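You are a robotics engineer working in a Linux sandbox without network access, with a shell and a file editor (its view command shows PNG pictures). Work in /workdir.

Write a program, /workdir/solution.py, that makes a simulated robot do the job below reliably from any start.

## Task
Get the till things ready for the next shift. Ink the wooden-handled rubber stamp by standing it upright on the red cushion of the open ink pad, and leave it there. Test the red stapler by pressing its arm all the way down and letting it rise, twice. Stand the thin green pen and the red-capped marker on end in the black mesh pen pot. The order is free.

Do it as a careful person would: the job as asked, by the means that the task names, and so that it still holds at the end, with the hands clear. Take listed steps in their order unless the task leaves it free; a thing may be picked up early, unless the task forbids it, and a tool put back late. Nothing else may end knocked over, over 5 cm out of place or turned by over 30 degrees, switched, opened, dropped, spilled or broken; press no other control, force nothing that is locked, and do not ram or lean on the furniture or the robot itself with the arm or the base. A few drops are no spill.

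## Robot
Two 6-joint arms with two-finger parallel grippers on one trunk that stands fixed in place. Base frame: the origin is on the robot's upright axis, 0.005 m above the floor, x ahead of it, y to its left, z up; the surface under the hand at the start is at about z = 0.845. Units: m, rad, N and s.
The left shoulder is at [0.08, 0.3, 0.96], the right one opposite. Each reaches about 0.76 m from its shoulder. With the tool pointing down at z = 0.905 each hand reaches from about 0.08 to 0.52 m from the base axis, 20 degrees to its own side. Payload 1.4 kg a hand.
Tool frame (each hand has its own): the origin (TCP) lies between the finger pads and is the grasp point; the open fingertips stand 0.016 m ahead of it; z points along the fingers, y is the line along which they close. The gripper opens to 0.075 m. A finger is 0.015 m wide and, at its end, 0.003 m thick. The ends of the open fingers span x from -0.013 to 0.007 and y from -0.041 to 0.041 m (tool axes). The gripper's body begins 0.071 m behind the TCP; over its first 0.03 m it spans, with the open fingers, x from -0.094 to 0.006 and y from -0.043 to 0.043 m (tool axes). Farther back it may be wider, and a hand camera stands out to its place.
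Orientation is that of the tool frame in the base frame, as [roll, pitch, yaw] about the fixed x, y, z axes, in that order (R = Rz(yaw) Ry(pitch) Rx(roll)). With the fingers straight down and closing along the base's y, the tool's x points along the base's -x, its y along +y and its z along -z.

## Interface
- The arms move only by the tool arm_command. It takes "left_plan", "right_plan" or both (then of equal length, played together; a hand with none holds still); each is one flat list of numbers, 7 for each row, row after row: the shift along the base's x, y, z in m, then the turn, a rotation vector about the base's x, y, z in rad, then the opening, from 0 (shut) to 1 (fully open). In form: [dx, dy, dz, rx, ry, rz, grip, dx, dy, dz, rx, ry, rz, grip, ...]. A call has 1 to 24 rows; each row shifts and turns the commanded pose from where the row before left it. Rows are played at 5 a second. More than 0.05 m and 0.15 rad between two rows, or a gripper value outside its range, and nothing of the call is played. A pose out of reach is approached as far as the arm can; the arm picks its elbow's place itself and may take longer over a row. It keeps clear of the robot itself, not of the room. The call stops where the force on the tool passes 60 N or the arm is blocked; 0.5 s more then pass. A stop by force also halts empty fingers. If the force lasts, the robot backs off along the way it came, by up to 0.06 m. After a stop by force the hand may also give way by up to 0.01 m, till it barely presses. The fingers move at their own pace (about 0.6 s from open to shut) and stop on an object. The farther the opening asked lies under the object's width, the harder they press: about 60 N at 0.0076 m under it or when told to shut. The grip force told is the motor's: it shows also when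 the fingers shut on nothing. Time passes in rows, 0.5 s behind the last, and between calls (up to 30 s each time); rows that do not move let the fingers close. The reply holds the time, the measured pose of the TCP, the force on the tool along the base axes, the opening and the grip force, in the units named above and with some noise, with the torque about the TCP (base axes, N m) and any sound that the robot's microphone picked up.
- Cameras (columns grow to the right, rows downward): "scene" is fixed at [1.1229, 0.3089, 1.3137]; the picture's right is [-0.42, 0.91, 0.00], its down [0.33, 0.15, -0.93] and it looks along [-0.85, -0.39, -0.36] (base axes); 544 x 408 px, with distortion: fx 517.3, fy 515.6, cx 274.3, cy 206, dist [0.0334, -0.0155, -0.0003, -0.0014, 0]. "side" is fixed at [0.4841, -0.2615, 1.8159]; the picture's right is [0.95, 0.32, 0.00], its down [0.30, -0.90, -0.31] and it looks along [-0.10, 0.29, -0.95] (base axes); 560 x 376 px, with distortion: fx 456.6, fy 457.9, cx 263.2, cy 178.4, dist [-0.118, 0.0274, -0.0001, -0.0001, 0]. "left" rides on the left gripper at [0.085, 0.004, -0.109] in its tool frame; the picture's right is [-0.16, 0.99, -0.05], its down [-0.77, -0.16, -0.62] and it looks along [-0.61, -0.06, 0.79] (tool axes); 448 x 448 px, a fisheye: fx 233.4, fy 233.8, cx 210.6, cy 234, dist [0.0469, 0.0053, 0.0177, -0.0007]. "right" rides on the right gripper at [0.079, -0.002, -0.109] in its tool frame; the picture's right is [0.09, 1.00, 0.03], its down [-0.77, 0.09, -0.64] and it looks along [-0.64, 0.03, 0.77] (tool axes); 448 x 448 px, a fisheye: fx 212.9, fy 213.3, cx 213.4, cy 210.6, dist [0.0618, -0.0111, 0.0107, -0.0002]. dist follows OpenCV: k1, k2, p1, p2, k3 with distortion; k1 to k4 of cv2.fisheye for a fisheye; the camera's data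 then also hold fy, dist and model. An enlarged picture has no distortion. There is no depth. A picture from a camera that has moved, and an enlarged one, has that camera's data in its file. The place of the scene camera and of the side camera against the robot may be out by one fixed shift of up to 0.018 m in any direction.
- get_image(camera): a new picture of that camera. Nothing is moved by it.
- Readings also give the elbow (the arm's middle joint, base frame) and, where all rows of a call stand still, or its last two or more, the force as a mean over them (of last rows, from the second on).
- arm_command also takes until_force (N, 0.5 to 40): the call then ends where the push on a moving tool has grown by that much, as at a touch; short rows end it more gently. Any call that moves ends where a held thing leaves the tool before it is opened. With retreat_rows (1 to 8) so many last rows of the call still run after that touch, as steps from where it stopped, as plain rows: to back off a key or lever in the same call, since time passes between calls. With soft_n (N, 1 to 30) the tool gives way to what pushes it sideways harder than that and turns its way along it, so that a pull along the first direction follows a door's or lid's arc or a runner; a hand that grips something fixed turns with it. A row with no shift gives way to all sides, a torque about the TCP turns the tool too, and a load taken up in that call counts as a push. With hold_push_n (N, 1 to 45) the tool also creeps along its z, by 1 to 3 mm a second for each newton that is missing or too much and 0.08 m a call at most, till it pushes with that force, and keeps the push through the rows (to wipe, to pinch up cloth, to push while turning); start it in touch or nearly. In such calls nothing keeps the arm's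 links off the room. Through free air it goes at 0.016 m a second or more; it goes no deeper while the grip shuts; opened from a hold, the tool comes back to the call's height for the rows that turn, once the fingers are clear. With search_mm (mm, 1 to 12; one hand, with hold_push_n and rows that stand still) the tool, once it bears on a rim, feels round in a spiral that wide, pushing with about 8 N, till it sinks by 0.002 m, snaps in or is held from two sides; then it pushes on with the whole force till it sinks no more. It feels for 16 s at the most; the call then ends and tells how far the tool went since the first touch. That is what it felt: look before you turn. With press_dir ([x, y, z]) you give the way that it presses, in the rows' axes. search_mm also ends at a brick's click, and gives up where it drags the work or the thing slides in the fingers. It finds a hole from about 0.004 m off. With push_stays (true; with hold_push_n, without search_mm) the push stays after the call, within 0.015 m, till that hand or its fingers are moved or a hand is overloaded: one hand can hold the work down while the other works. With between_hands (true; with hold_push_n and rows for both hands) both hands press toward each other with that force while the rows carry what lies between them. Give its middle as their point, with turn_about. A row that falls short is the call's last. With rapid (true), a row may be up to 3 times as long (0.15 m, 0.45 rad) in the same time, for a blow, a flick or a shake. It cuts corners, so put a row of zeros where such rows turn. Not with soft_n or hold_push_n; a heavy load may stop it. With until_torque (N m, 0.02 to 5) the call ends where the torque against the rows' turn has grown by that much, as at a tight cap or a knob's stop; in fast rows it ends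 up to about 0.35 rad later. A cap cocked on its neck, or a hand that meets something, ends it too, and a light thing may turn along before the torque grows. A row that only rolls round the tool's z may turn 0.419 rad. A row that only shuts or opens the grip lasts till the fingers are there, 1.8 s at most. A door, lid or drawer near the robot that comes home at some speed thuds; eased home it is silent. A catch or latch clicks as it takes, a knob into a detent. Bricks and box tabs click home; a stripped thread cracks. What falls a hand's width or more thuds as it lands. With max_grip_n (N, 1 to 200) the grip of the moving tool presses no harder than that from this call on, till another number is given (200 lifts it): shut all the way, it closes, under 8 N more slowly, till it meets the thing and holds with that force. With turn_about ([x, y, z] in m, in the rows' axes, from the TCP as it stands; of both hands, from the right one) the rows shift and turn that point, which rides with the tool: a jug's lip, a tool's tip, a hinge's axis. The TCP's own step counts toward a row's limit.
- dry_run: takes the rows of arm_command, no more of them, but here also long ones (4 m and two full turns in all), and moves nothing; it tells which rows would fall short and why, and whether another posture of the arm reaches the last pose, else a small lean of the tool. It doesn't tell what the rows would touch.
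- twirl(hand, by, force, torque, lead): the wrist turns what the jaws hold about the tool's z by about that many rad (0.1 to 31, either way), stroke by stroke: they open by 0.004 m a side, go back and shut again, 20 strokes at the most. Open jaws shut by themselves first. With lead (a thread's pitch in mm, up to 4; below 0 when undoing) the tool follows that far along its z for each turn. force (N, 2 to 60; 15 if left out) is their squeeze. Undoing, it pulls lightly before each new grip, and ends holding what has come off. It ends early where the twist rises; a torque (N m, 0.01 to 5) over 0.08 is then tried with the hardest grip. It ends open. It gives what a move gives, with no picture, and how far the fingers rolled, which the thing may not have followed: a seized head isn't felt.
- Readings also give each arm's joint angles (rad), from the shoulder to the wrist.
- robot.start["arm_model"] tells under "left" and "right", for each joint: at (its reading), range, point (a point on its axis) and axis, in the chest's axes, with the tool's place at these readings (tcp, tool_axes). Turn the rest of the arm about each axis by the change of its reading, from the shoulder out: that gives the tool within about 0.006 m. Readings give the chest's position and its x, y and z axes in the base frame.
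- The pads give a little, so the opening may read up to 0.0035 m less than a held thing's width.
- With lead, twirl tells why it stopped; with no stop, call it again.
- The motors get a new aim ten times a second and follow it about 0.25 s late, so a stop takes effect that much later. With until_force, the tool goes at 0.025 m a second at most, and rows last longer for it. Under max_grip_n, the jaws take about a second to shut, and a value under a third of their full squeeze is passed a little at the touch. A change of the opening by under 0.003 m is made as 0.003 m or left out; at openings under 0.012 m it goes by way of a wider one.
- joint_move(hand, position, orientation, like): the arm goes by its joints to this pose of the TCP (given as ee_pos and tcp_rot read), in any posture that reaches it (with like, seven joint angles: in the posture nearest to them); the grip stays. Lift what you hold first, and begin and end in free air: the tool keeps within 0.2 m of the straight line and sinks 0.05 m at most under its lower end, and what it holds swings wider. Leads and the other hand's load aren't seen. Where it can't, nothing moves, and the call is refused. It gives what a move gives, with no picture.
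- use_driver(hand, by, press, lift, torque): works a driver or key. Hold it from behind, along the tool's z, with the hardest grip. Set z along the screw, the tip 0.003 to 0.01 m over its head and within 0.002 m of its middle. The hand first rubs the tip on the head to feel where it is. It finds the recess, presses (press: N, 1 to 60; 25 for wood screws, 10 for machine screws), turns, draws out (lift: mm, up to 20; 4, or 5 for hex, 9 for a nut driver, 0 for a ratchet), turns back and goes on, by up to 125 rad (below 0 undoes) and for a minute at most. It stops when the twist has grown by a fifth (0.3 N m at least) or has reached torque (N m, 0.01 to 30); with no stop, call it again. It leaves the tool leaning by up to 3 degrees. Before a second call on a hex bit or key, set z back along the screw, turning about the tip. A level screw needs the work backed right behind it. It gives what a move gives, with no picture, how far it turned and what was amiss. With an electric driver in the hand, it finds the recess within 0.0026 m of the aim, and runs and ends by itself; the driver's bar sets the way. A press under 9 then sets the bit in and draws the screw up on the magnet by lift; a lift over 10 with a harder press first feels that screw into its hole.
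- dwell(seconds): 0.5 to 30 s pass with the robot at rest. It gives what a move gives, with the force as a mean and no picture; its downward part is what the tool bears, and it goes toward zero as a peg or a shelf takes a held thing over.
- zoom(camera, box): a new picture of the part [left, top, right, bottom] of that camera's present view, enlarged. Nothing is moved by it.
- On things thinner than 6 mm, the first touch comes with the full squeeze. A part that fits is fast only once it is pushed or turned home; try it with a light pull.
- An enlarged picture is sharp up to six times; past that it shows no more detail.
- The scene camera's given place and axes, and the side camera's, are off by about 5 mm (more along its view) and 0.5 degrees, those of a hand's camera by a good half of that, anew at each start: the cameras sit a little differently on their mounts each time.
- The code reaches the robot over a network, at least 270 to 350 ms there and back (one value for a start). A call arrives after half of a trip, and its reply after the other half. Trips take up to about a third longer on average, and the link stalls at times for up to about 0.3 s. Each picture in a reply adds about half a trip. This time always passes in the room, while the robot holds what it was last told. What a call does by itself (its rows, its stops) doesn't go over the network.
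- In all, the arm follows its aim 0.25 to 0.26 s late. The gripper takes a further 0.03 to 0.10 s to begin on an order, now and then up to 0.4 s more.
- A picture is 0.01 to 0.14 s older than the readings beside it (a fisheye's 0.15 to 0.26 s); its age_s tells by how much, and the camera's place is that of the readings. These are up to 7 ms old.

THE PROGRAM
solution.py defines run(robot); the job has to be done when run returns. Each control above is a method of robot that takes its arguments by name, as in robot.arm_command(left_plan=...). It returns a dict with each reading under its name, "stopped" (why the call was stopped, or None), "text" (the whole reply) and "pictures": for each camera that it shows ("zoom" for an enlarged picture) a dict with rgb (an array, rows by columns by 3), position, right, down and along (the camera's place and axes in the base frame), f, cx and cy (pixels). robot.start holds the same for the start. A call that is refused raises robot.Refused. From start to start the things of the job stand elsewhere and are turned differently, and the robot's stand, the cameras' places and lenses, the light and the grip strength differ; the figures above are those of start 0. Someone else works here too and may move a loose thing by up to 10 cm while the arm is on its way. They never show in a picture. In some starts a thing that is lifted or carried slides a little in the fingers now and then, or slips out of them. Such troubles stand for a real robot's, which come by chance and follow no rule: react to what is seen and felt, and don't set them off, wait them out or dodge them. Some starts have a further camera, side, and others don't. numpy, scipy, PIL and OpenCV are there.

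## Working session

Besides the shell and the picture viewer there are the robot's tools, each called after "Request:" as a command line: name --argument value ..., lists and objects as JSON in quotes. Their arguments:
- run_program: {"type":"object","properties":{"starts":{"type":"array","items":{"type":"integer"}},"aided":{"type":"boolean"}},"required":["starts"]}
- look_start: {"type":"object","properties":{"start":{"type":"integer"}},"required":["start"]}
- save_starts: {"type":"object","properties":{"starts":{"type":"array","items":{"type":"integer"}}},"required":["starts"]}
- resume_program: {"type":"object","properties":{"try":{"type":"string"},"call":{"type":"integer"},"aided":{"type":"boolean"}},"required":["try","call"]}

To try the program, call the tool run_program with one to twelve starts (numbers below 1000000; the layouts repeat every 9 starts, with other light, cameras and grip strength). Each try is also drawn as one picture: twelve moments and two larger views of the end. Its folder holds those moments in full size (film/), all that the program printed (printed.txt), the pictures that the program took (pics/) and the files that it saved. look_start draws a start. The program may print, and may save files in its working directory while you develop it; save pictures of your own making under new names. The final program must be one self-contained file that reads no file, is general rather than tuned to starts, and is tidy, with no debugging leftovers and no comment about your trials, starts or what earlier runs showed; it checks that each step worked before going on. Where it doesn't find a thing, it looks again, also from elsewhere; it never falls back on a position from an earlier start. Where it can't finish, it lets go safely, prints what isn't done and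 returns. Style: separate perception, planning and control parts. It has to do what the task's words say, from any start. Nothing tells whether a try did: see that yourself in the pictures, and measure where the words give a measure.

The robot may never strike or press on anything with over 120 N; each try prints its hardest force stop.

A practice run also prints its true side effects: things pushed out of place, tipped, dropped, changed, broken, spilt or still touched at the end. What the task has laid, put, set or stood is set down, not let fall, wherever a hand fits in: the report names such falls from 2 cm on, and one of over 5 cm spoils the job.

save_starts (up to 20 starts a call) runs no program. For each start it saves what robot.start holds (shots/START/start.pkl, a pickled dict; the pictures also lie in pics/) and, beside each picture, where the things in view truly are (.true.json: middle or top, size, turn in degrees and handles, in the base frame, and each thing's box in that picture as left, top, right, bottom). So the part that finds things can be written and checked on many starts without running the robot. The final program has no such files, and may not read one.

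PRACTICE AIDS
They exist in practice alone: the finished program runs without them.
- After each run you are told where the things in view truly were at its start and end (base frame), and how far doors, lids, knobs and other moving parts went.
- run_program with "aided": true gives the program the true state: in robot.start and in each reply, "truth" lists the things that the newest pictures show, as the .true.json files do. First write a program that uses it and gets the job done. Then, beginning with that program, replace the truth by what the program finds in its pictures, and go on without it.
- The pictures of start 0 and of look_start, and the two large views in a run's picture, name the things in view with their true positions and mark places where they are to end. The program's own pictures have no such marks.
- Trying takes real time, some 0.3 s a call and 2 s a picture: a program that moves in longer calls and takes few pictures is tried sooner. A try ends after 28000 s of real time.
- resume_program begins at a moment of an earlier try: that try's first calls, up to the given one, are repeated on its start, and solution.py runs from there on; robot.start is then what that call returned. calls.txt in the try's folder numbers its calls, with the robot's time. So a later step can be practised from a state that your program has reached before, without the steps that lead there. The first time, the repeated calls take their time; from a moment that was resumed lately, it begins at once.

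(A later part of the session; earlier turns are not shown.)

```bash
cd /workdir; cat > dev/common.py <<'E'
import pickle,json,glob,numpy as np
def load(i):
    s=pickle.load(open(f'/workdir/shots/{i}/start.pkl','rb'))
    T={}
    for f in sorted(glob.glob(f'/workdir/shots/{i}/pics/*.true.json')):
        for t in json.load(open(f))['things']:
            n=t['name']+('_top' if 'top' in t else '')
            T[n]=t
    return s,T
E
python3 - <<'E'
import sys; sys.path.insert(0,'/workdir/dev')
from common import *
D={i:load(i) for i in range(40)}
for n in ['rubber stamp','ink pad_top','pen','marker pen','pen pot','stapler']:
    print(n)
    for i in list(range(9))+[9,18,27]:
        t=D[i][1].get(n)
        print(' ',i,t.get('centre',t.get('top')),t['size'],t['yaw'],t.get('tilt'),t.get('foot_top_z'))
for i in range(10):
    t=D[i][1]['stapler arm']; print(i,t['centre'],t['handles'],t['pivot'],t['shut_open'])
print([ (i,'side' in D[i][0]['pictures']) for i in D if 'side' not in D[i][0]['pictures']])
for i in range(12):
    s=D[i][0]; print(i,s['left_ee_pos'],s['right_ee_pos'],s['left_tcp_rot'],s['chest position'])
E
```

```text
rubber stamp
  0 [0.62, 0.058, 0.884] [0.062, 0.032, 0.078] -76.0 0 [0.845, 0.923]
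  1 [0.652, 0.029, 0.893] [0.062, 0.032, 0.078] -93.0 0 [0.854, 0.932]
  2 [0.653, 0.047, 0.879] [0.062, 0.032, 0.078] -83.0 0 [0.84, 0.918]
  3 [0.643, 0.101, 0.88] [0.062, 0.032, 0.078] -75.0 0 [0.841, 0.919]
  4 [0.594, -0.117, 0.889] [0.062, 0.032, 0.078] -110.0 0 [0.85, 0.928]
  5 [0.545, 0.019, 0.888] [0.062, 0.032, 0.078] -92.0 0 [0.849, 0.927]
  6 [0.677, 0.038, 0.882] [0.062, 0.032, 0.078] -76.0 0 [0.843, 0.921]
  7 [0.665, 0.028, 0.899] [0.062, 0.032, 0.078] -105.0 0 [0.86, 0.938]
  8 [0.596, -0.013, 0.887] [0.062, 0.032, 0.078] -101.0 0 [0.848, 0.926]
  9 [0.62, 0.058, 0.884] [0.062, 0.032, 0.078] -76.0 0 [0.845, 0.923]
  18 [0.62, 0.058, 0.884] [0.062, 0.032, 0.078] -76.0 0 [0.845, 0.923]
  27 [0.62, 0.058, 0.884] [0.062, 0.032, 0.078] -76.0 0 [0.845, 0.923]
ink pad_top
  0 [0.53, 0.216, 0.859] [0.096, 0.058] -105.0 None None
  1 [0.572, 0.156, 0.868] [0.096, 0.058] -70.0 None None
  2 [0.556, 0.188, 0.854] [0.096, 0.058] -79.0 None None
  3 [0.608, 0.235, 0.855] [0.096, 0.058] -106.0 None None
  4 [0.529, 0.058, 0.864] [0.096, 0.058] -81.0 None None
  5 [0.512, 0.196, 0.863] [0.096, 0.058] -91.0 None None
  6 [0.577, 0.198, 0.857] [0.096, 0.058] -105.0 None None
  7 [0.569, 0.185, 0.874] [0.096, 0.058] -72.0 None None
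  8 [0.551, 0.132, 0.862] [0.096, 0.058] -78.0 None None
  9 [0.53, 0.216, 0.859] [0.096, 0.058] -105.0 None None
  18 [0.53, 0.216, 0.859] [0.096, 0.058] -105.0 None None
  27 [0.53, 0.216, 0.859] [0.096, 0.058] -105.0 None None
pen
  0 [0.455, -0.028, 0.85] [0.141, 0.012, 0.01] -82.0 0 [0.845, 0.855]
  1 [0.52, -0.081, 0.859] [0.147, 0.013, 0.01] -97.0 0 [0.854, 0.864]
  2 [0.53, -0.048, 0.845] [0.14, 0.012, 0.01] -88.0 0 [0.84, 0.85]
  3 [0.517, -0.031, 0.846] [0.135, 0.012, 0.009] -89.0 0 [0.841, 0.851]
  4 [0.445, -0.161, 0.855] [0.146, 0.013, 0.01] -85.0 0 [0.85, 0.86]
  5 [0.421, -0.075, 0.854] [0.146, 0.013, 0.01] -104.0 0 [0.849, 0.859]
  6 [0.51, -0.029, 0.848] [0.148, 0.013, 0.01] -106.0 0 [0.843, 0.853]
  7 [0.519, -0.059, 0.865] [0.14, 0.012, 0.01] -92.0 0 [0.86, 0.87]
  8 [0.449, -0.062, 0.853] [0.148, 0.013, 0.01] -106.0 0 [0.848, 0.859]
  9 [0.455, -0.028, 0.85] [0.141, 0.012, 0.01] -82.0 0 [0.845, 0.855]
  18 [0.455, -0.028, 0.85] [0.141, 0.012, 0.01] -82.0 0 [0.845, 0.855]
  27 [0.455, -0.028, 0.85] [0.141, 0.012, 0.01] -82.0 0 [0.845, 0.855]
marker pen
  0 [0.447, -0.15, 0.854] [0.134, 0.02, 0.018] -22.0 0 [0.845, 0.863]
  1 [0.501, -0.207, 0.863] [0.14, 0.021, 0.019] 24.0 0 [0.854, 0.872]
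  2 [0.514, -0.182, 0.849] [0.133, 0.02, 0.018] 12.0 0 [0.84, 0.858]
  3 [0.527, -0.142, 0.85] [0.128, 0.019, 0.017] -17.0 0 [0.841, 0.858]
  4 [0.424, -0.303, 0.859] [0.139, 0.021, 0.018] 5.0 0 [0.85, 0.868]
  5 [0.42, -0.181, 0.858] [0.139, 0.021, 0.019] 1.0 0 [0.849, 0.868]
  6 [0.515, -0.161, 0.852] [0.14, 0.021, 0.019] 4.0 0 [0.843, 0.861]
  7 [0.526, -0.182, 0.869] [0.133, 0.02, 0.018] -5.0 0 [0.86, 0.878]
  8 [0.442, -0.191, 0.858] [0.14, 0.021, 0.019] 1.0 0 [0.848, 0.867]
  9 [0.447, -0.15, 0.854] [0.134, 0.02, 0.018] -22.0 0 [0.845, 0.863]
  18 [0.447, -0.15, 0.854] [0.134, 0.02, 0.018] -22.0 0 [0.845, 0.863]
  27 [0.447, -0.15, 0.854] [0.134, 0.02, 0.018] -22.0 0 [0.845, 0.863]
pen pot
  0 [0.613, -0.167, 0.894] [0.079, 0.079, 0.097] -99.0 0 [0.845, 0.942]
  1 [0.681, -0.198, 0.904] [0.083, 0.083, 0.101] -97.0 0 [0.854, 0.955]
  2 [0.671, -0.162, 0.889] [0.079, 0.079, 0.097] -70.0 0 [0.84, 0.937]
  3 [0.662, -0.148, 0.888] [0.076, 0.076, 0.093] -101.0 0 [0.841, 0.934]
  4 [0.595, -0.313, 0.9] [0.082, 0.082, 0.101] -86.0 0 [0.85, 0.95]
  5 [0.577, -0.184, 0.9] [0.082, 0.082, 0.101] -102.0 0 [0.849, 0.95]
  6 [0.673, -0.171, 0.894] [0.083, 0.083, 0.102] -80.0 0 [0.843, 0.945]
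  7 [0.665, -0.194, 0.908] [0.079, 0.079, 0.097] -81.0 0 [0.86, 0.957]
  8 [0.586, -0.205, 0.899] [0.083, 0.083, 0.102] -100.0 0 [0.848, 0.95]
  9 [0.613, -0.167, 0.894] [0.079, 0.079, 0.097] -99.0 0 [0.845, 0.942]
  18 [0.613, -0.167, 0.894] [0.079, 0.079, 0.097] -99.0 0 [0.845, 0.942]
  27 [0.613, -0.167, 0.894] [0.079, 0.079, 0.097] -99.0 0 [0.845, 0.942]
stapler
  0 [0.419, 0.125, 0.862] [0.162, 0.041, 0.035] -21.0 0 [0.845, 0.88]
  1 [0.454, -0.002, 0.87] [0.155, 0.039, 0.033] 65.0 0 [0.854, 0.887]
  2 [0.455, 0.092, 0.857] [0.155, 0.039, 0.033] -8.0 0 [0.84, 0.874]
  3 [0.483, 0.074, 0.859] [0.161, 0.041, 0.034] 18.0 0 [0.841, 0.876]
  4 [0.461, -0.038, 0.865] [0.141, 0.036, 0.03] -22.0 0 [0.85, 0.88]
  5 [0.409, 0.114, 0.864] [0.144, 0.036, 0.031] -44.0 0 [0.849, 0.88]
  6 [0.502, 0.09, 0.86] [0.16, 0.04, 0.034] -1.0 0 [0.843, 0.877]
  7 [0.472, 0.055, 0.875] [0.145, 0.037, 0.031] 62.0 0 [0.86, 0.891]
  8 [0.409, 0.057, 0.864] [0.143, 0.036, 0.03] 37.0 0 [0.848, 0.879]
  9 [0.419, 0.125, 0.862] [0.162, 0.041, 0.035] -21.0 0 [0.845, 0.88]
  18 [0.419, 0.125, 0.862] [0.162, 0.041, 0.035] -21.0 0 [0.845, 0.88]
  27 [0.419, 0.125, 0.862] [0.162, 0.041, 0.035] -21.0 0 [0.845, 0.88]
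0 [0.42, 0.125, 0.889] [[0.379, 0.141, 0.905]] [0.478, 0.102, 0.871] [0.0, 9.0]
1 [0.455, 0.0, 0.896] [[0.436, -0.039, 0.912]] [0.481, 0.054, 0.879] [0.0, 9.0]
2 [0.456, 0.092, 0.883] [[0.414, 0.098, 0.898]] [0.515, 0.083, 0.865] [0.0, 9.0]
3 [0.484, 0.075, 0.885] [[0.442, 0.061, 0.901]] [0.543, 0.094, 0.867] [0.0, 9.0]
4 [0.463, -0.038, 0.888] [[0.427, -0.023, 0.902]] [0.513, -0.059, 0.872] [0.0, 9.0]
5 [0.41, 0.113, 0.888] [[0.382, 0.141, 0.903]] [0.45, 0.075, 0.872] [0.0, 9.0]
6 [0.504, 0.09, 0.886] [[0.46, 0.091, 0.902]] [0.565, 0.089, 0.868] [0.0, 9.0]
7 [0.473, 0.056, 0.9] [[0.454, 0.021, 0.914]] [0.499, 0.105, 0.883] [0.0, 9.0]
8 [0.41, 0.058, 0.887] [[0.379, 0.034, 0.902]] [0.454, 0.091, 0.871] [0.0, 9.0]
9 [0.42, 0.125, 0.889] [[0.379, 0.141, 0.905]] [0.478, 0.102, 0.871] [0.0, 9.0]
[]
0 [0.3966, 0.2994, 0.8854] [0.3054, -0.3022, 0.884] [3.135, 0.002, 3.133] [0.0001, 0.0001, 0.9602]
1 [0.3986, 0.3011, 0.8858] [0.3974, -0.301, 0.8844] [3.142, 0.007, 3.14] [0.0002, -0.0002, 0.96]
2 [0.3981, 0.2975, 0.8853] [0.3973, -0.3004, 0.884] [-3.136, 0.005, 3.131] [-0.0, 0.0001, 0.9601]
3 [0.3967, 0.3008, 0.8846] [0.3983, -0.3011, 0.8845] [-3.134, -0.002, 3.142] [-0.0001, 0.0, 0.96]
4 [0.3957, 0.3004, 0.8848] [0.3964, -0.3031, 0.8842] [-3.135, -0.004, -3.142] [0.0, -0.0001, 0.9599]
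5 [0.3985, 0.301, 0.885] [0.3962, -0.2976, 0.884] [3.135, 0.007, 3.136] [-0.0001, -0.0001, 0.9598]
6 [0.3962, 0.301, 0.8871] [0.3992, -0.2973, 0.8845] [-3.134, -0.004, -3.14] [-0.0001, -0.0001, 0.9599]
7 [0.3974, 0.3032, 0.8854] [0.3963, -0.3011, 0.8848] [3.136, 0.001, -3.14] [0.0, 0.0002, 0.9602]
8 [0.3973, 0.3004, 0.8848] [0.3969, -0.3008, 0.8843] [-3.133, 0.001, -3.141] [0.0, 0.0, 0.9599]
9 [0.397, 0.3037, 0.8854] [0.3055, -0.3004, 0.8841] [3.133, 0.002, -3.138] [0.0, -0.0001, 0.96]
10 [0.3981, 0.3006, 0.8857] [0.3975, -0.3011, 0.8848] [-3.136, 0.005, 3.141] [0.0001, 0.0001, 0.9601]
11 [0.398, 0.2974, 0.8855] [0.397, -0.2982, 0.884] [-3.136, 0.005, 3.131] [-0.0001, -0.0001, 0.96]
```

```bash
cd /workdir; cat > solution.py <<'E'
import numpy as np, pickle
from scipy.spatial.transform import Rotation as Rot
def show(tag,r,h='right'):
    print(tag,'t',r['t'],r['stopped'],r[h+'_ee_pos'],r[h+'_tcp_rot'],r[h+'_wrist_force'],r[h+'_finger_gap'],list(r.get('pictures',{})))
def run(robot):
    s=robot.start
    print(list(s.keys())); print([a for a in dir(robot) if not a.startswith('_')])
    T={t['name']+('_top' if 'top' in t else ''):t for t in s['truth']} if isinstance(s['truth'],list) else s['truth']
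    print(str(s['truth'])[:600])
    r=robot.arm_command(right_plan=[0,0,0.04,0,0,0,1]*3,left_plan=[0,0,0.04,0,0,0,1]*3); show('up',r); print(r['text'])
    for k in range(3):
        r=robot.arm_command(right_plan=[0,0,0,0,0,0,1]*2); show('zero',r)
    print(r['text'])
    for k in range(4):
        r=robot.arm_command(right_plan=[0,0,0.002,0,0,0,1]); show('z+2',r)
    for k in range(4):
        r=robot.arm_command(right_plan=[0,0,-0.002,0,0,0,1]); show('z-2',r)
    for k in range(4):
        r=robot.arm_command(right_plan=[0,0.002,0,0,0,0,1]); show('y+2',r)
    for k in range(4):
        r=robot.arm_command(right_plan=[0,-0.002,0,0,0,0,1]); show('y-2',r)
    r=robot.arm_command(right_plan=[0.03,0.03,0,0,0,0,0.4]*4); show('xy+120',r)
    r=robot.dry_run(right_plan=[0.3,0,0,0,0,0,1]); print(r['text'], list(r))
    r=robot.get_image(camera='right'); print(r['text'], list(r))
    r=robot.get_image(camera='left')
    r=robot.get_image(camera='scene')
    r=robot.zoom(camera='scene',box=[80,230,320,408]); print(r['text'],{k:v for k,v in r['pictures']['zoom'].items() if k!='rgb'},r['pictures']['zoom']['rgb'].shape)
    r=robot.zoom(camera='scene',box=[230,240,460,408])
    r=robot.zoom(camera='right',box=[112,112,336,336]); print(r['text'],{k:v for k,v in r['pictures']['zoom'].items() if k!='rgb'},r['pictures']['zoom']['rgb'].shape)
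    r=robot.zoom(camera='right',box=[0,0,448,448]); print(r['text'],{k:v for k,v in r['pictures']['zoom'].items() if k!='rgb'},r['pictures']['zoom']['rgb'].shape)
    r=robot.zoom(camera='scene',box=[0,0,544,408]); print(r['text'],{k:v for k,v in r['pictures']['zoom'].items() if k!='rgb'},r['pictures']['zoom']['rgb'].shape)
    r=robot.dwell(seconds=0.5); show('dwell',r)
E
```

```text
(no output)
```

Request:
run_program --starts '[0]' --aided true

```text
start 0: the program ran to its end; ended at 28 s after 31 calls; force stops 0; side effects: none; picture: runs/003_start0/film.png
truly, at the start (base frame, m): rubber stamp middle [0.62, 0.058, 0.884], turned -76.0 degrees; ink pad top [0.53, 0.216, 0.859], turned -105.0 degrees; pen middle [0.455, -0.028, 0.85], turned -82.0 degrees; pen pot middle [0.613, -0.167, 0.894], turned -99.0 degrees; stapler arm middle [0.42, 0.125, 0.889], turned to -0.0 degrees (shut 0.0, open 9.0); marker pen middle [0.447, -0.15, 0.854], turned -22.0 degrees; front blue clip middle [0.378, -0.41, 0.9], turned to 160.0 degrees (shut 0.0, open 160.0); ink pad middle [0.565, 0.207, 0.853], turned -105.0 degrees; stapler middle [0.419, 0.125, 0.862], turned -21.0 degrees; stapled receipt bundle middle [0.505, -0.442, 0.86], turned -138.0 degrees; clear plastic box middle [0.457, -0.489, 0.886], turned -135.0 degrees; back blue clip middle [0.536, -0.568, 0.9], turned to 160.0 degrees (shut 0.0, open 160.0); binder clip middle [0.735, 0.024, 0.86], turned -10.0 degrees
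truly, at the end (base frame, m): rubber stamp middle [0.62, 0.058, 0.884], turned -76.0 degrees; ink pad top [0.53, 0.216, 0.859], turned -105.0 degrees; pen middle [0.455, -0.028, 0.85], turned -82.0 degrees; pen pot middle [0.613, -0.167, 0.894], turned -99.0 degrees; stapler arm middle [0.42, 0.125, 0.889], turned to -0.0 degrees (shut 0.0, open 9.0); marker pen middle [0.447, -0.15, 0.854], turned -22.0 degrees; front blue clip middle [0.378, -0.41, 0.9], turned to 160.0 degrees (shut 0.0, open 160.0); ink pad middle [0.565, 0.207, 0.853], turned -105.0 degrees; stapler middle [0.419, 0.125, 0.862], turned -21.0 degrees; stapled receipt bundle middle [0.505, -0.442, 0.86], turned -138.0 degrees; clear plastic box middle [0.457, -0.489, 0.886], turned -135.0 degrees; back blue clip middle [0.536, -0.568, 0.9], turned to 160.0 degrees (shut 0.0, open 160.0); voucher card middle [0.741, -0.083, 0.845], turned -115.0 degrees; binder clip middle [0.735, 0.024, 0.86], turned -10.0 degrees
truly, parts that move: stapler arm turns from 0 (shut) to 9 (open) degrees: -0 at the start, -0 to -0 on the way, -0 at the end; front blue clip turns from 0 (shut) to 160 (open) degrees: 160 at the start, 160 to 160 on the way, 160 at the end; back blue clip turns from 0 (shut) to 160 (open) degrees: 160 at the start, 160 to 160 on the way, 160 at the end

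z-2 t 13.0 None [0.3059, -0.3025, 1.0042] [-3.134, -0.005, -3.141] [2.3, 0.0, 1.3] 0.0752 []
y+2 t 14.0 None [0.3057, -0.3018, 1.0041] [-3.135, -0.007, -3.14] [3.1, -1.2, 1.1] 0.0752 []
y+2 t 15.0 None [0.3056, -0.2998, 1.0041] [-3.135, -0.007, -3.14] [3.6, -0.9, 1.9] 0.0752 []
y+2 t 16.0 None [0.3054, -0.2978, 1.0038] [-3.135, -0.007, -3.14] [2.3, -0.2, 2.3] 0.0752 []
y+2 t 17.0 None [0.3052, -0.2953, 1.0037] [-3.135, -0.007, -3.138] [2.1, -0.9, 0.0] 0.0752 []
y-2 t 18.0 None [0.3054, -0.2962, 1.0039] [-3.135, -0.007, -3.142] [2.2, 0.5, 1.1] 0.0752 []
y-2 t 19.1 None [0.3054, -0.2973, 1.0038] [-3.135, -0.007, -3.142] [2.5, 1.4, 1.5] 0.0752 []
y-2 t 20.1 None [0.3052, -0.2993, 1.004] [-3.135, -0.009, 3.14] [2.3, 1.7, 1.5] 0.0752 []
y-2 t 21.0 None [0.3052, -0.3014, 1.0039] [-3.135, -0.009, 3.14] [2.0, 2.2, 1.2] 0.0752 []
xy+120 t 22.6 None [0.3953, -0.2116, 1.0051] [-3.136, 0.009, -3.138] [-5.4, -1.6, -3.1] 0.0296 []
right hand would fall short: row 1 (row 1: joint 4 at its end (1 is at the shoulder); short by 0.296 m and 0.0 rad; no clear posture reaches the last pose from here) ['stopped', 'text', 'right hand would fall short', 'truth', 'pictures']
taken ['stopped', 'text', 'taken', 'truth', 'pictures']
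2.28 times; it has an f, cx and cy of its own {'position': array([1.1229, 0.3089, 1.3137]), 'right': array([-0.4173,  0.9088,  0.    ]), 'down': array([ 0.3282,  0.1507, -0.9325]), 'along': array([-0.8474, -0.3892, -0.3611]), 'f': 1178.1, 'cx': 439.8, 'cy': -52.3, 'age_s': 0.071} (410, 544, 3)
1.65 times; it has an f, cx and cy of its own {'position': array([ 0.3146, -0.2132,  1.1142]), 'right': array([-0.0908,  0.9952, -0.0377]), 'down': array([0.7586, 0.0937, 0.6448]), 'along': array([ 0.6452,  0.0299, -0.7634]), 'f': 350.3, 'cx': 198.5, 'cy': 192.2, 'age_s': 0.157} (448, 448, 3)
0.49 times; it has an f, cx and cy of its own {'position': array([ 0.3146, -0.2132,  1.1142]), 'right': array([-0.0908,  0.9952, -0.0377]), 'down': array([0.7586, 0.0938, 0.6448]), 'along': array([ 0.6452,  0.0299, -0.7634]), 'f': 104.5, 'cx': 223.8, 'cy': 223.8, 'age_s': 0.175} (448, 448, 3)
1.01 times; it has an f, cx and cy of its own {'position': array([1.1229, 0.3089, 1.3137]), 'right': array([-0.4173,  0.9088,  0.    ]), 'down': array([ 0.3282,  0.1507, -0.9325]), 'along': array([-0.8474, -0.3892, -0.3611]), 'f': 520.1, 'cx': 273.6, 'cy': 206.6, 'age_s': 0.066} (410, 544, 3)
dwell t 27.9 None [0.3953, -0.2116, 1.0051] [-3.136, 0.009, -3.138] [-4.6, -2.0, -3.2] 0.0296 []
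```

```bash
cd /workdir; cut -c1-420 runs/003_start0/printed.txt | head -62; ls runs/003_start0 runs/003_start0/*/; head -5 runs/003_start0/calls.txt
```

```text
['stopped', 'text', 't', 'left_ee_pos', 'left_tcp_rot', 'left_wrist_force', 'left_torque', 'left_finger_gap', 'left_gripper_force', 'left_joint angles', 'left_elbow', 'right_ee_pos', 'right_tcp_rot', 'right_wrist_force', 'right_torque', 'right_finger_gap', 'right_gripper_force', 'right_joint angles', 'right_elbow', 'chest position', 'chest axes', 'truth', 'pictures', 'arm_model']
['Refused', 'start']
[{'name': 'rubber stamp', 'centre': [0.62, 0.058, 0.884], 'size': [0.062, 0.032, 0.078], 'yaw': -76.0, 'tilt': 0, 'foot_top_z': [0.845, 0.923], 'handles': [[0.62, 0.058, 0.906]]}, {'name': 'ink pad', 'top': [0.53, 0.216, 0.859], 'size': [0.096, 0.058], 'yaw': -105.0}, {'name': 'pen', 'centre': [0.455, -0.028, 0.85], 'size': [0.141, 0.012, 0.01], 'yaw': -82.0, 'tilt': 0, 'foot_top_z': [0.845, 0.855]}, {'name': 'pen po
up t 1.3 None [0.3041, -0.3021, 0.9996] [-3.135, -0.014, -3.14] [-0.7, -0.8, -3.1] 0.0752 []
t: 1.3
left_ee_pos: [0.3967, 0.2992, 1.0044]
left_tcp_rot: [3.135, 0.003, 3.131]
left_wrist_force: [-8.1, -0.3, -4.0]
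left_torque: [-0.01, -0.05, -0.02]
left_finger_gap: 0.0752
left_gripper_force: 0.2
left_joint angles: [0.007, 0.438, 0.0, 1.19, 1.51, 1.578, -0.003]
left_elbow: [0.1919, 0.299, 1.1989]
right_ee_pos: [0.3041, -0.3021, 0.9996]
right_tcp_rot: [-3.135, -0.014, -3.14]
right_wrist_force: [-0.7, -0.8, -3.1]
right_torque: [0.04, -0.06, 0.01]
right_finger_gap: 0.0752
right_gripper_force: 0.0
right_joint angles: [-0.003, 0.075, 0.0, 1.672, 1.408, 1.578, -0.003]
right_elbow: [0.1, -0.2999, 1.223]
left joints allow a turn about the tool's z of: [2.094, -2.094]
right joints allow a turn about the tool's z of: [2.094, -2.094]
chest position: [0.0001, 0.0001, 0.9602]
chest axes: [[1.0, 0.0, 0.0], [0.0, 1.0, 0.0], [0.0, 0.0, 1.0]]
zero t 2.5 None [0.3042, -0.3022, 0.9995] [-3.135, -0.014, -3.14] [-0.2, -0.5, -2.3] 0.0752 []
zero t 3.7 None [0.3042, -0.3022, 0.9995] [-3.135, -0.014, -3.14] [-0.1, -1.5, -2.2] 0.0752 []
zero t 4.9 None [0.3042, -0.3022, 0.9995] [-3.135, -0.014, -3.14] [-0.2, -0.5, -2.5] 0.0752 []
t: 4.9
left_ee_pos: [0.3967, 0.2994, 1.0046]
left_tcp_rot: [3.135, 0.003, 3.131]
left_wrist_force: [-3.7, 0.9, -1.9]
left_mean force: [-3.75, -0.06, -2.27]
left_torque: [-0.05, -0.06, -0.01]
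left_finger_gap: 0.0752
left_gripper_force: 0.1
left_joint angles: [0.005, 0.436, 0.0, 1.19, 1.51, 1.578, -0.003]
left_elbow: [0.1919, 0.299, 1.1989]
right_ee_pos: [0.3042, -0.3022, 0.9995]
right_tcp_rot: [-3.135, -0.014, -3.14]
right_wrist_force: [-0.2, -0.5, -2.5]
right_mean force: [-0.24, -0.29, -1.86]
right_torque: [-0.01, -0.01, 0.01]
right_finger_gap: 0.0752
right_gripper_force: 0.0
right_joint angles: [-0.003, 0.075, 0.0, 1.672, 1.408, 1.578, -0.005]
right_elbow: [0.1, -0.2999, 1.223]
right joints allow a turn about the tool's z of: [2.094, -2.094]
chest position: [0.0001, 0.0001, 0.9602]
chest axes: [[1.0, 0.0, 0.0], [0.0, 1.0, 0.0], [0.0, 0.0, 1.0]]
z+2 t 6.0 None [0.3047, -0.3027, 1.0021] [-3.134, -0.012, -3.142] [-3.7, -0.6, -3.0] 0.0752 []
z+2 t 7.0 None [0.3052, -0.3021, 1.0051] [-3.135, -0.009, -3.14] [-1.6, 0.1, -2.1] 0.0752 []
z+2 t 8.0 None [0.305, -0.3023, 1.0066] [-3.135, -0.009, -3.142] [-2.3, -0.5, -3.1] 0.0752 []
z+2 t 9.0 None [0.3052, -0.3023, 1.0089] [-3.135, -0.007, -3.142] [-1.4, 0.6, -2.6] 0.0752 []
z-2 t 10.0 None [0.3054, -0.3024, 1.0088] [-3.134, -0.005, -3.141] [1.2, -0.4, 0.1] 0.0752 []
z-2 t 11.0 None [0.3059, -0.3021, 1.0076] [-3.134, -0.005, -3.14] [4.2, 0.0, 1.8] 0.0752 []
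z-2 t 12.0 None [0.3056, -0.3027, 1.0058] [-3.134, -0.005, 3.14] [5.7, 0.5, 2.6] 0.0752 []
z-2 t 13.0 None [0.3059, -0.3025, 1.0042] [-3.134, -0.005, -3.141] [2.3, 0.0, 1.3] 0.0752 []
y+2 t 14.0 None [0.3057, -0.3018, 1.0041] [-3.135, -0.007, -3.14] [3.1, -1.2, 1.1] 0.0752 []
y+2 t 15.0 None [0.3056, -0.2998, 1.0041] [-3.135, -0.007, -3.14] [3.6, -0.9, 1.9] 0.0752 []
y+2 t 16.0 None [0.3054, -0.2978, 1.0038] [-3.135, -0.007, -3.14] [2.3, -0.2, 2.3] 0.0752 []
y+2 t 17.0 None [0.3052, -0.2953, 1.0037] [-3.135, -0.007, -3.138] [2.1, -0.9, 0.0] 0.0752 []
runs/003_start0:
calls.txt
film
film.png
pics
printed.txt
solution.py

runs/003_start0/film/:
00_0s.png
01_6s.png
02_6s.png
03_11s.png
04_11s.png
05_16s.png
06_16s.png
07_21s.png
08_21s.png
09_24s.png
10_24s.png
11_28s.png

runs/003_start0/pics/:
000_left.json
000_left.png
000_right.json
000_right.png
000_scene.json
000_scene.png
000_side.json
000_side.png
027_right.json
027_right.png
028_left.json
028_left.png
029_scene.json
029_scene.png
030_zoom.json
030_zoom.png
031_zoom.json
031_zoom.png
032_zoom.json
032_zoom.png
033_zoom.json
033_zoom.png
034_zoom.json
034_zoom.png
1 1.3 s arm_command
2 2.5 s arm_command
3 3.7 s arm_command
4 4.9 s arm_command
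5 6.0 s arm_command
```

View /workdir/runs/003_start0/film.png

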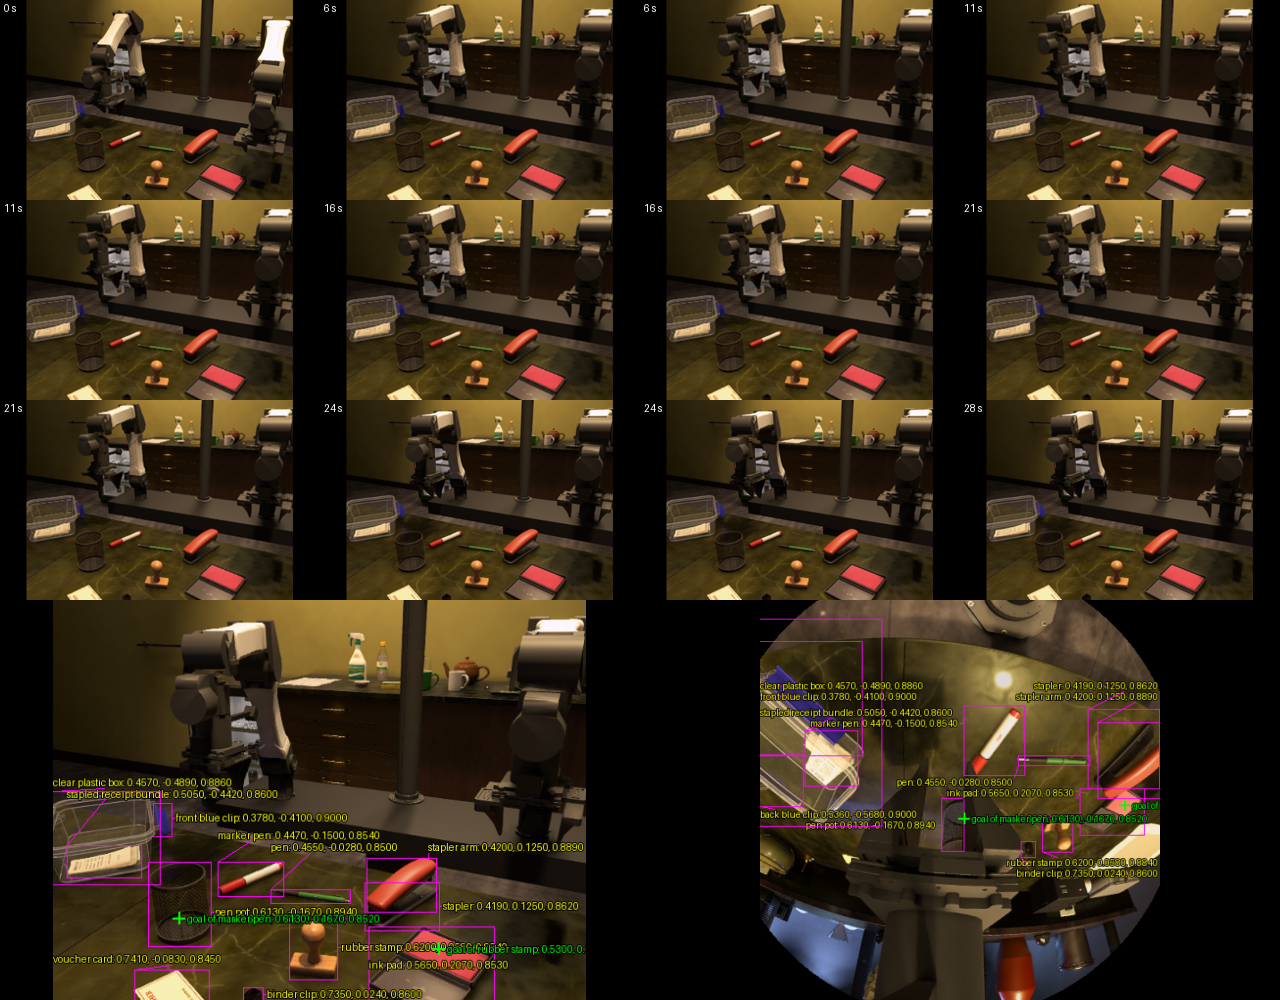

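```bash
cd /workdir; cat > dev/tile.py <<'E'
import sys,numpy as np,cv2
from PIL import Image
def tile(ims,out,n=3,scale=1.0,labels=None):
    if scale!=1: ims=[cv2.resize(i,None,fx=scale,fy=scale,interpolation=cv2.INTER_AREA if scale<1 else cv2.INTER_CUBIC) for i in ims]
    H=max(i.shape[0] for i in ims);W=max(i.shape[1] for i in ims)
    n=min(n,len(ims))
    o=np.zeros((H*((len(ims)+n-1)//n),W*n,3),np.uint8)
    for k,im in enumerate(ims):
        im=np.ascontiguousarray(im).copy()
        if im.ndim==2: im=np.dstack([im]*3)
        if labels: cv2.putText(im,str(labels[k]),(3,14),0,0.45,(255,255,255),1)
        o[k//n*H:k//n*H+im.shape[0],k%n*W:k%n*W+im.shape[1]]=im
    Image.fromarray(o).save(out)
if __name__=='__main__':
    fs=sys.argv[4:]
    tile([np.array(Image.open(f).convert('RGB')) for f in fs],sys.argv[1],int(sys.argv[2]),float(sys.argv[3]),[f.split('/')[-1] for f in fs])
E
cd runs/003_start0/pics; python3 /workdir/dev/tile.py /workdir/dev/v/a.png 3 1 027_right.png 028_left.png 030_zoom.png 031_zoom.png 032_zoom.png 033_zoom.png
```

```text
(no output)
```

View /workdir/dev/v/a.png

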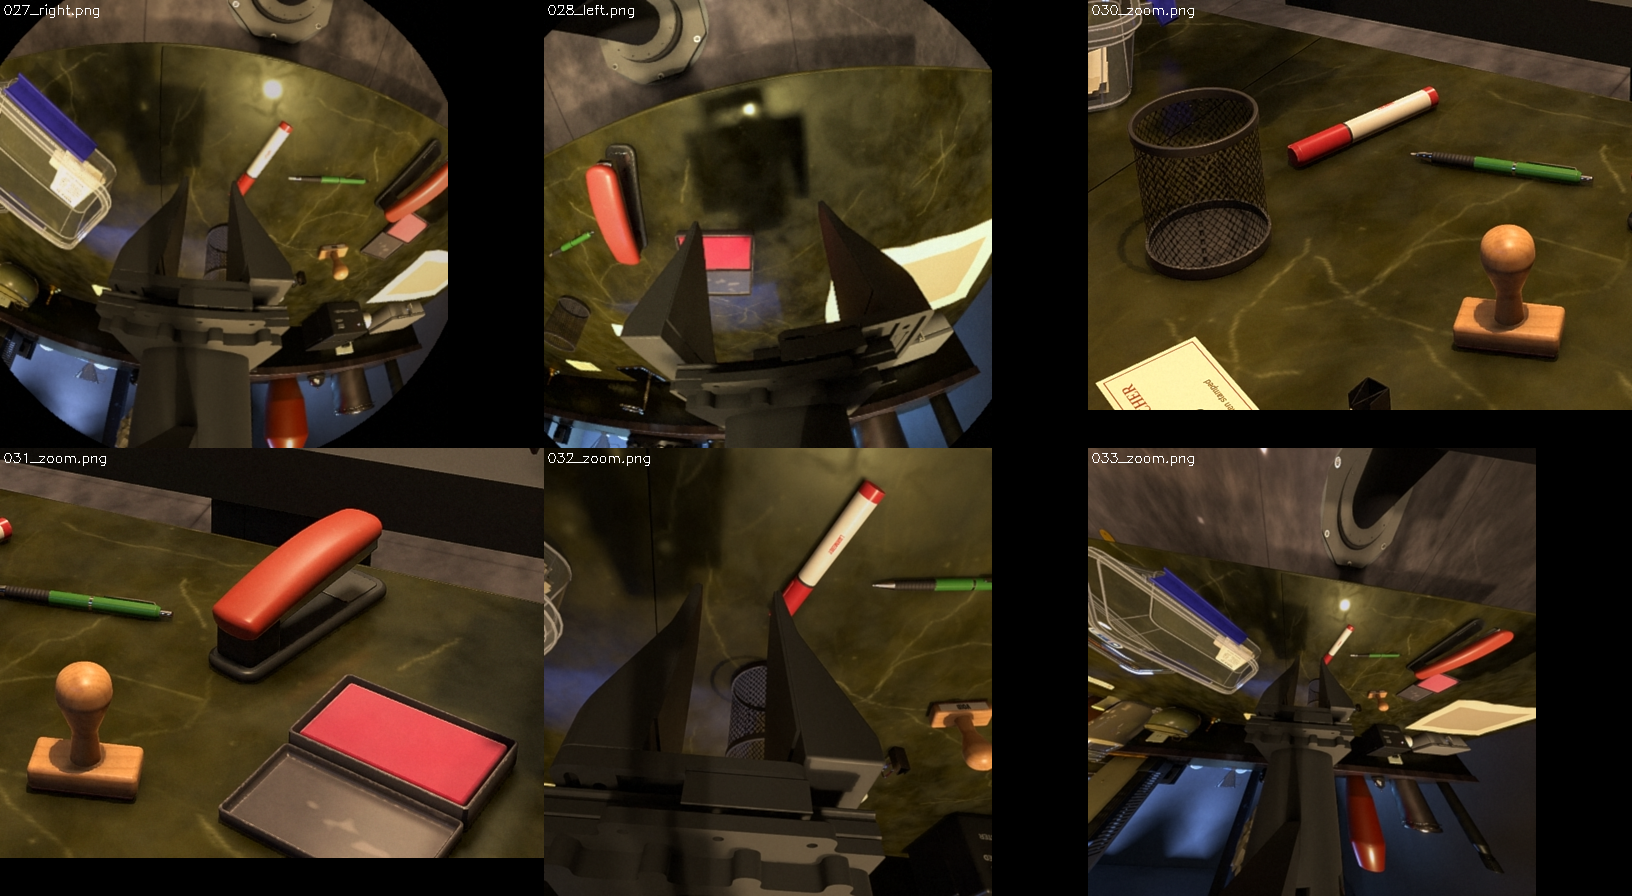

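```bash
cd /workdir; mkdir -p src; cat > src/kin.py <<'E'
import numpy as np
from scipy.spatial.transform import Rotation as Rot

UP = np.array([0.0, 0.0, 1.0])

def unit(v):
    v = np.asarray(v, float)
    return v / np.maximum(np.linalg.norm(v, axis=-1, keepdims=True), 1e-12)

def turn(vector):
    return Rot.from_rotvec(vector).as_matrix()

class Kinematics:
    """Closed-form model of one arm: a base yaw, three parallel pitches, a wrist yaw and a roll."""

    def __init__(self, start, side):
        model = start["arm_model"][side]
        chest, axes = np.array(start["chest position"]), np.array(start["chest axes"])
        real = [i for i, a in enumerate(model["axis"]) if np.linalg.norm(a) > 0.5]
        self.real = real
        self.at = np.array(model["at"])[real]
        self.range = np.array(model["range"])[real]
        self.point = np.array(model["point"])[real] @ axes + chest
        self.axis = unit(np.array(model["axis"])[real] @ axes)
        self.tcp = np.array(model["tcp"]) @ axes + chest
        self.tool = Rot.from_matrix((np.array(model["tool_axes"]) @ axes).T).as_matrix()
        p, a = self.point, self.axis
        wrist = p[5] + a[5] * ((p[4] - p[5]) @ a[5])
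        self.wrist_in_tool = self.tool.T @ (wrist - self.tcp)
        self.base = p[0].copy()
        self.shoulder = np.array([np.linalg.norm((p[1] - p[0])[:2]), p[1][2]])
        self.links = [np.linalg.norm(b - c) for b, c in ((p[2], p[1]), (p[3], p[2]), (wrist, p[3]))]
        out = unit((wrist - self.base) * [1, 1, 0])
        self.sign = np.array([np.sign(a[0][2]), 1, 1, 1,
                              np.sign(a[4] @ np.cross(wrist - p[3], np.cross(UP, out))),
                              np.sign(a[5] @ self.tool[:, 2])])
        self.offset = self.at - self.sign * self._angles(self.tcp, self.tool)[0]

    def _angles(self, pos, rot):
        wrist = pos + rot @ self.wrist_in_tool - self.base * [1, 1, 0]
        yaw = np.arctan2(wrist[..., 1], wrist[..., 0])
        c, s = np.cos(yaw)[..., None], np.sin(yaw)[..., None]
        out, left, up = c * rot[..., 0, :] + s * rot[..., 1, :], c * rot[..., 1, :] - s * rot[..., 0, :], rot[..., 2, :]
        pitch = np.arctan2(out[..., 2], -up[..., 2])
        sway = np.arcsin(np.clip(left[..., 2], -1, 1))
        roll = np.arctan2(left[..., 0], left[..., 1])
        upper, fore, neck = self.links
        r = np.hypot(wrist[..., 0], wrist[..., 1]) - neck * np.sin(pitch) - self.shoulder[0]
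        z = wrist[..., 2] + neck * np.cos(pitch) - self.shoulder[1]
        span = np.hypot(r, z)
        bend = np.arccos(np.clip((span ** 2 - upper ** 2 - fore ** 2) / (2 * upper * fore), -1, 1))
        lean = np.arctan2(r, z) - np.arctan2(fore * np.sin(bend), upper + fore * np.cos(bend))
        return np.stack([yaw, lean, bend, -pitch - lean - bend, sway, roll], -1), upper + fore - span

    def inverse(self, pos, rot):
        angles, slack = self._angles(np.asarray(pos, float), np.asarray(rot, float))
        q = self.offset + self.sign * angles
        margin = np.minimum(q - self.range[:, 0], self.range[:, 1] - q)
        margin[..., 2] = np.minimum(self.range[2, 1] - q[..., 2], slack * 10)
        return q, margin.min(-1)

    def forward(self, q):
        R, t = np.eye(3), np.zeros(3)
        for p, a, d in zip(self.point, self.axis, np.asarray(q) - self.at):
            Ri = turn(a * d)
            t = t + R @ (p - Ri @ p)
            R = R @ Ri
        return R @ self.tcp + t, R @ self.tool

def tool_rot(heading, pitch=0.0, sway=0.0, roll=0.0):
    down = np.diag([-1.0, 1.0, -1.0])
    return turn([0, 0, heading]) @ turn([0, -pitch, 0]) @ turn([sway, 0, 0]) @ down @ turn([0, 0, roll])
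E
python3 - <<'E'
import sys; sys.path[:0]=['/workdir/dev','/workdir/src']
from common import *; from kin import *
np.set_printoptions(precision=4,suppress=True,linewidth=200)
s,T=load(0)
for side in ['left','right']:
    K=Kinematics(s,side); print(K.wrist_in_tool,K.links,K.sign,K.offset,K.shoulder)
    print(K.tool - Rot.from_euler('xyz',s[side+'_tcp_rot']).as_matrix())
    rng=np.random.default_rng(0)
    for k in range(3):
        q=K.at+rng.uniform(-.5,.5,6); p,R=K.forward(q); print(K.inverse(p,R)[0]-q)
# workspace: min pitch for radius and z
print('      ',np.arange(0.25,0.76,0.05))
for z in [0.86,0.9,0.95,1.0,1.05,1.1,1.15,1.2]:
    row=[]
    for r in np.arange(0.25,0.76,0.05):
        ok=[d for d in range(-60,121,2) if K.inverse([0.06+r,-0.3,z],tool_rot(0,np.radians(d)))[1]>0.1]
        row.append(f'{ok[0]}..{ok[-1]}' if ok else '-')
    print(z,row)
E
```

```text
[-0.044   0.0001 -0.1663] [np.float64(0.26399111727480534), np.float64(0.252200099127657), np.float64(0.07396151558364093)] [-1.  1.  1.  1.  1. -1.] [ 0.0001 -0.0002  0.2405  2.9014  1.5707 -0.    ] [0.02   0.9602]
[[ 0.      0.0007 -0.0005]
 [ 0.0007 -0.      0.0006]
 [ 0.0005  0.0006  0.    ]]
[ 0.     -0.     -0.0001  0.0001 -0.      0.    ]
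[-0.  0.  0. -0.  0. -0.]
[-0. -0.  0.  0. -0. -0.]
[-0.044  -0.     -0.1663] [np.float64(0.26404889698690276), np.float64(0.25222487981957686), np.float64(0.07398118547072388)] [ 1.  1.  1.  1. -1.  1.] [-0.0002 -0.0001  0.2403  2.9015  1.5707 -0.0001] [0.02   0.9602]
[[-0.      0.0007 -0.0005]
 [ 0.0007  0.     -0.0001]
 [ 0.0005 -0.0001  0.    ]]
[-0.     -0.0001 -0.0001  0.0002  0.0001 -0.0001]
[ 0.      0.      0.0001 -0.0001 -0.0001 -0.    ]
[ 0.     -0.     -0.      0.0001  0.0001  0.    ]
       [0.25 0.3  0.35 0.4  0.45 0.5  0.55 0.6  0.65 0.7  0.75]
0.86 ['-34..50', '-26..60', '-18..74', '-10..78', '-2..80', '10..84', '22..90', '32..94', '44..102', '58..112', '78..108']
0.9 ['-26..58', '-18..66', '-12..76', '-6..82', '2..86', '14..88', '24..94', '36..98', '48..104', '60..114', '78..112']
0.95 ['-14..70', '-10..74', '-4..84', '2..90', '8..92', '18..94', '30..98', '40..102', '52..108', '64..118', '82..118']
1.0 ['-2..82', '0..84', '4..92', '10..98', '16..98', '24..100', '34..104', '46..108', '56..114', '68..120', '86..120']
1.05 ['12..94', '12..96', '14..104', '18..106', '22..106', '32..106', '42..110', '52..114', '62..118', '74..120', '92..120']
1.1 ['22..106', '22..108', '24..114', '26..112', '32..112', '40..114', '48..116', '58..118', '68..120', '80..120', '100..120']
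1.15 ['34..118', '32..120', '34..120', '36..120', '42..120', '50..120', '58..120', '66..120', '76..120', '88..120', '-']
1.2 ['44..120', '42..120', '42..120', '46..120', '52..120', '58..120', '66..120', '74..120', '84..120', '98..120', '-']
```

```bash
cd /workdir; cat > dev/base.py <<'E'
import pickle
class Arm:
    def __init__(self, robot, side):
        self.robot, self.side = robot, side
        self.kin = Kinematics(robot.start, side)
        self.grip = 1.0
        self.take(robot.start)
    def take(self, r):
        s = self.side
        self.last = r
        self.pos = np.array(r[s + "_ee_pos"]); self.rot = Rot.from_euler("xyz", r[s + "_tcp_rot"]).as_matrix()
        self.force = np.array(r[s + "_wrist_force"]); self.gap = r[s + "_finger_gap"]
        self.q = np.array(r[s + "_joint angles"])[self.kin.real]
        return r
    def play(self, rows, **kw):
        for i in range(0, len(rows), 24):
            r = self.take(self.robot.arm_command(**{self.side + "_plan": [float(v) for row in rows[i:i+24] for v in row]}, **kw))
            if r["stopped"]:
                print('stopped', r['stopped']); break
        return r
    def rows(self, poses):
        out = []; p, R = self.pos, self.rot
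        for p2, R2 in poses:
            out.append([*(p2 - p), *Rot.from_matrix(R2 @ R.T).as_rotvec(), self.grip]); p, R = p2, R2
        return out
    def line(self, pos, rot=None, step=0.03, **kw):
        rot = self.rot if rot is None else rot
        d = np.array(pos) - self.pos; w = Rot.from_matrix(rot @ self.rot.T).as_rotvec()
        n = max(1, int(np.ceil(max(np.linalg.norm(d) / step, np.linalg.norm(w) / 0.12))))
        return self.play([[*(d / n), *(w / n), self.grip]] * n, **kw)
    def joint(self, pos, rot):
        q1, m = self.kin.inverse(pos, rot); q0, _ = self.kin.inverse(self.pos, self.rot)
        if m < 0: print('unreachable', pos, m); return
        for n in range(1, 80):
            rows = np.array(self.rows([self.kin.forward(q0 + (q1 - q0) * (k + 1) / n) for k in range(n)]))
            if np.linalg.norm(rows[:, :3], axis=1).max() < 0.035 and np.linalg.norm(rows[:, 3:6], axis=1).max() < 0.13: break
        return self.play(rows)
    def setgrip(self, g, **kw):
        self.grip = g
        return self.play([[0] * 6 + [g]], **kw)
    def heading(self, p):
        return np.arctan2(p[1] - self.kin.base[1], p[0] - self.kin.base[0])
def truth(r):
    return {t['name'] + ('_top' if 'top' in t else ''): t for t in r['truth']}
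D = np.radians
np.set_printoptions(precision=4, suppress=True, linewidth=200)
E
cat > dev/e1.py <<'E'
def proj(pic,P):
    d=np.array(P)-pic['position']; z=d@pic['along']
    return pic['cx']+pic['f']*(d@pic['right'])/z, pic['cy']+pic['f']*(d@pic['down'])/z, pic['f']/z
def zoom(robot,cam,P,size):
    pic=robot.start['pictures'][cam]; u,v,k=proj(pic,P); H,W=pic['rgb'].shape[:2]; h=size*k/2; w=h*W/H
    u=np.clip(u,w,W-w); v=np.clip(v,h,H-h)
    return robot.zoom(camera=cam,box=[int(u-w),int(v-h),int(u+w),int(v+h)])['pictures']['zoom']
def run(robot):
    R=Arm(robot,'right'); L=Arm(robot,'left'); T=truth(robot.start); log=[]
    for n,sz in [('rubber stamp',0.11),('pen',0.1),('marker pen',0.1),('pen pot',0.15),('stapler',0.14),('ink pad',0.13)]:
        for cam in ['scene','side']:
            log.append((n,cam,zoom(robot,cam,T[n]['centre'],sz if cam=='scene' else 0.17)))
    R.line(R.pos+[0,0,0.1])
    R.joint([0.45,-0.1,1.05],tool_rot(D(30),D(60)))
    for rot,g in [(tool_rot(D(30),D(90),0,D(90)),0.0),(tool_rot(D(30),D(90),0,0),0.0),(tool_rot(D(30),D(90),0,0),1.0),(tool_rot(D(90),D(90),0,0),0.3),(tool_rot(D(90),D(90),0,D(90)),1.0)]:
        R.grip=g
        R.joint([0.55,0.0,1.07],rot); R.setgrip(g)
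        for cam in ['scene','side']:
            log.append(((R.pos,R.rot,g),cam,zoom(robot,cam,R.pos+R.rot@[0,0,-0.09],0.28)))
    pickle.dump((T,log),open('log.pkl','wb'))
E
cat src/kin.py dev/base.py dev/e1.py > solution.py
```

```text
(no output)
```

Request:
run_program --starts '[11]' --aided true

```text
start 11: the program ran to its end; ended at 35 s after 34 calls; force stops 0; side effects: none; picture: runs/004_start11/film.png
truly, at the start (base frame, m): rubber stamp middle [0.653, 0.047, 0.879], turned -83.0 degrees; ink pad top [0.556, 0.188, 0.854], turned -79.0 degrees; pen middle [0.53, -0.048, 0.845], turned -88.0 degrees; pen pot middle [0.671, -0.162, 0.889], turned -70.0 degrees; stapler arm middle [0.456, 0.092, 0.883], turned to -0.0 degrees (shut 0.0, open 9.0); marker pen middle [0.514, -0.182, 0.849], turned 12.0 degrees; front blue clip middle [0.453, -0.479, 0.895], turned to 160.0 degrees (shut 0.0, open 160.0); ink pad middle [0.591, 0.195, 0.848], turned -79.0 degrees; stapler middle [0.455, 0.092, 0.857], turned -8.0 degrees; stapled receipt bundle middle [0.584, -0.467, 0.856], turned -119.0 degrees; clear plastic box middle [0.554, -0.527, 0.881], turned -116.0 degrees; back blue clip middle [0.655, -0.575, 0.895], turned to 160.0 degrees (shut 0.0, open 160.0)
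truly, at the end (base frame, m): rubber stamp middle [0.653, 0.047, 0.879], turned -83.0 degrees; ink pad top [0.556, 0.188, 0.854], turned -79.0 degrees; pen middle [0.53, -0.048, 0.845], turned -88.0 degrees; pen pot middle [0.671, -0.162, 0.889], turned -70.0 degrees; stapler arm middle [0.456, 0.092, 0.883], turned to -0.0 degrees (shut 0.0, open 9.0); marker pen middle [0.514, -0.182, 0.849], turned 12.0 degrees; ink pad middle [0.591, 0.195, 0.848], turned -79.0 degrees; stapler middle [0.455, 0.092, 0.857], turned -8.0 degrees; binder clip middle [0.779, 0.024, 0.849], turned -64.0 degrees; voucher card middle [0.858, -0.137, 0.841], turned -122.0 degrees; printer feed button middle [0.906, 0.246, 0.928], slid to -0.0 (shut 0.0, open 0.003); calculator middle [0.938, 0.002, 0.85], turned -119.0 degrees
truly, parts that move: stapler arm turns from 0 (shut) to 9 (open) degrees: -0 at the start, -0 to -0 on the way, -0 at the end; front blue clip turns from 0 (shut) to 160 (open) degrees: 160 at the start, 160 to 160 on the way, 160 at the end; back blue clip turns from 0 (shut) to 160 (open) degrees: 160 at the start, 160 to 160 on the way, 160 at the end; printer feed button slides from 0 (shut) to 3 (open) mm: -0 at the start, -0 to -0 on the way, -0 at the end
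```

```bash
cd /workdir; cat > /tmp/a.py <<'E'
import sys; sys.path[:0]=['/workdir/dev','/workdir/src']
import pickle,cv2; from tile import *; from kin import *
T,log=pickle.load(open('runs/004_start11/log.pkl','rb'))
tile([l[2]['rgb'] for l in log[:12]],'dev/v/a.png',4,0.85)
def proj(pic,P):
    d=np.array(P)-pic['position']; z=d@pic['along']
    return int(pic['cx']+pic['f']*(d@pic['right'])/z), int(pic['cy']+pic['f']*(d@pic['down'])/z)
ims=[]
for (p,R,g),cam,pic in log[12:]:
    im=(255*(pic['rgb']/255.)**0.55).astype(np.uint8)
    for x in np.arange(-0.1,0.121,0.02):
        for z in np.arange(-0.2,0.021,0.02):
            cv2.circle(im,proj(pic,p+R@[x,0,z]),2 if abs(x)+abs(z)<1e-6 else 1,(0,255,255) if abs(x)<1e-6 or abs(z)<1e-6 else (255,0,255),-1)
    ims.append(im)
tile(ims,'dev/v/b.png',4,0.85)
E
python3 /tmp/a.py
```

```text
(no output)
```

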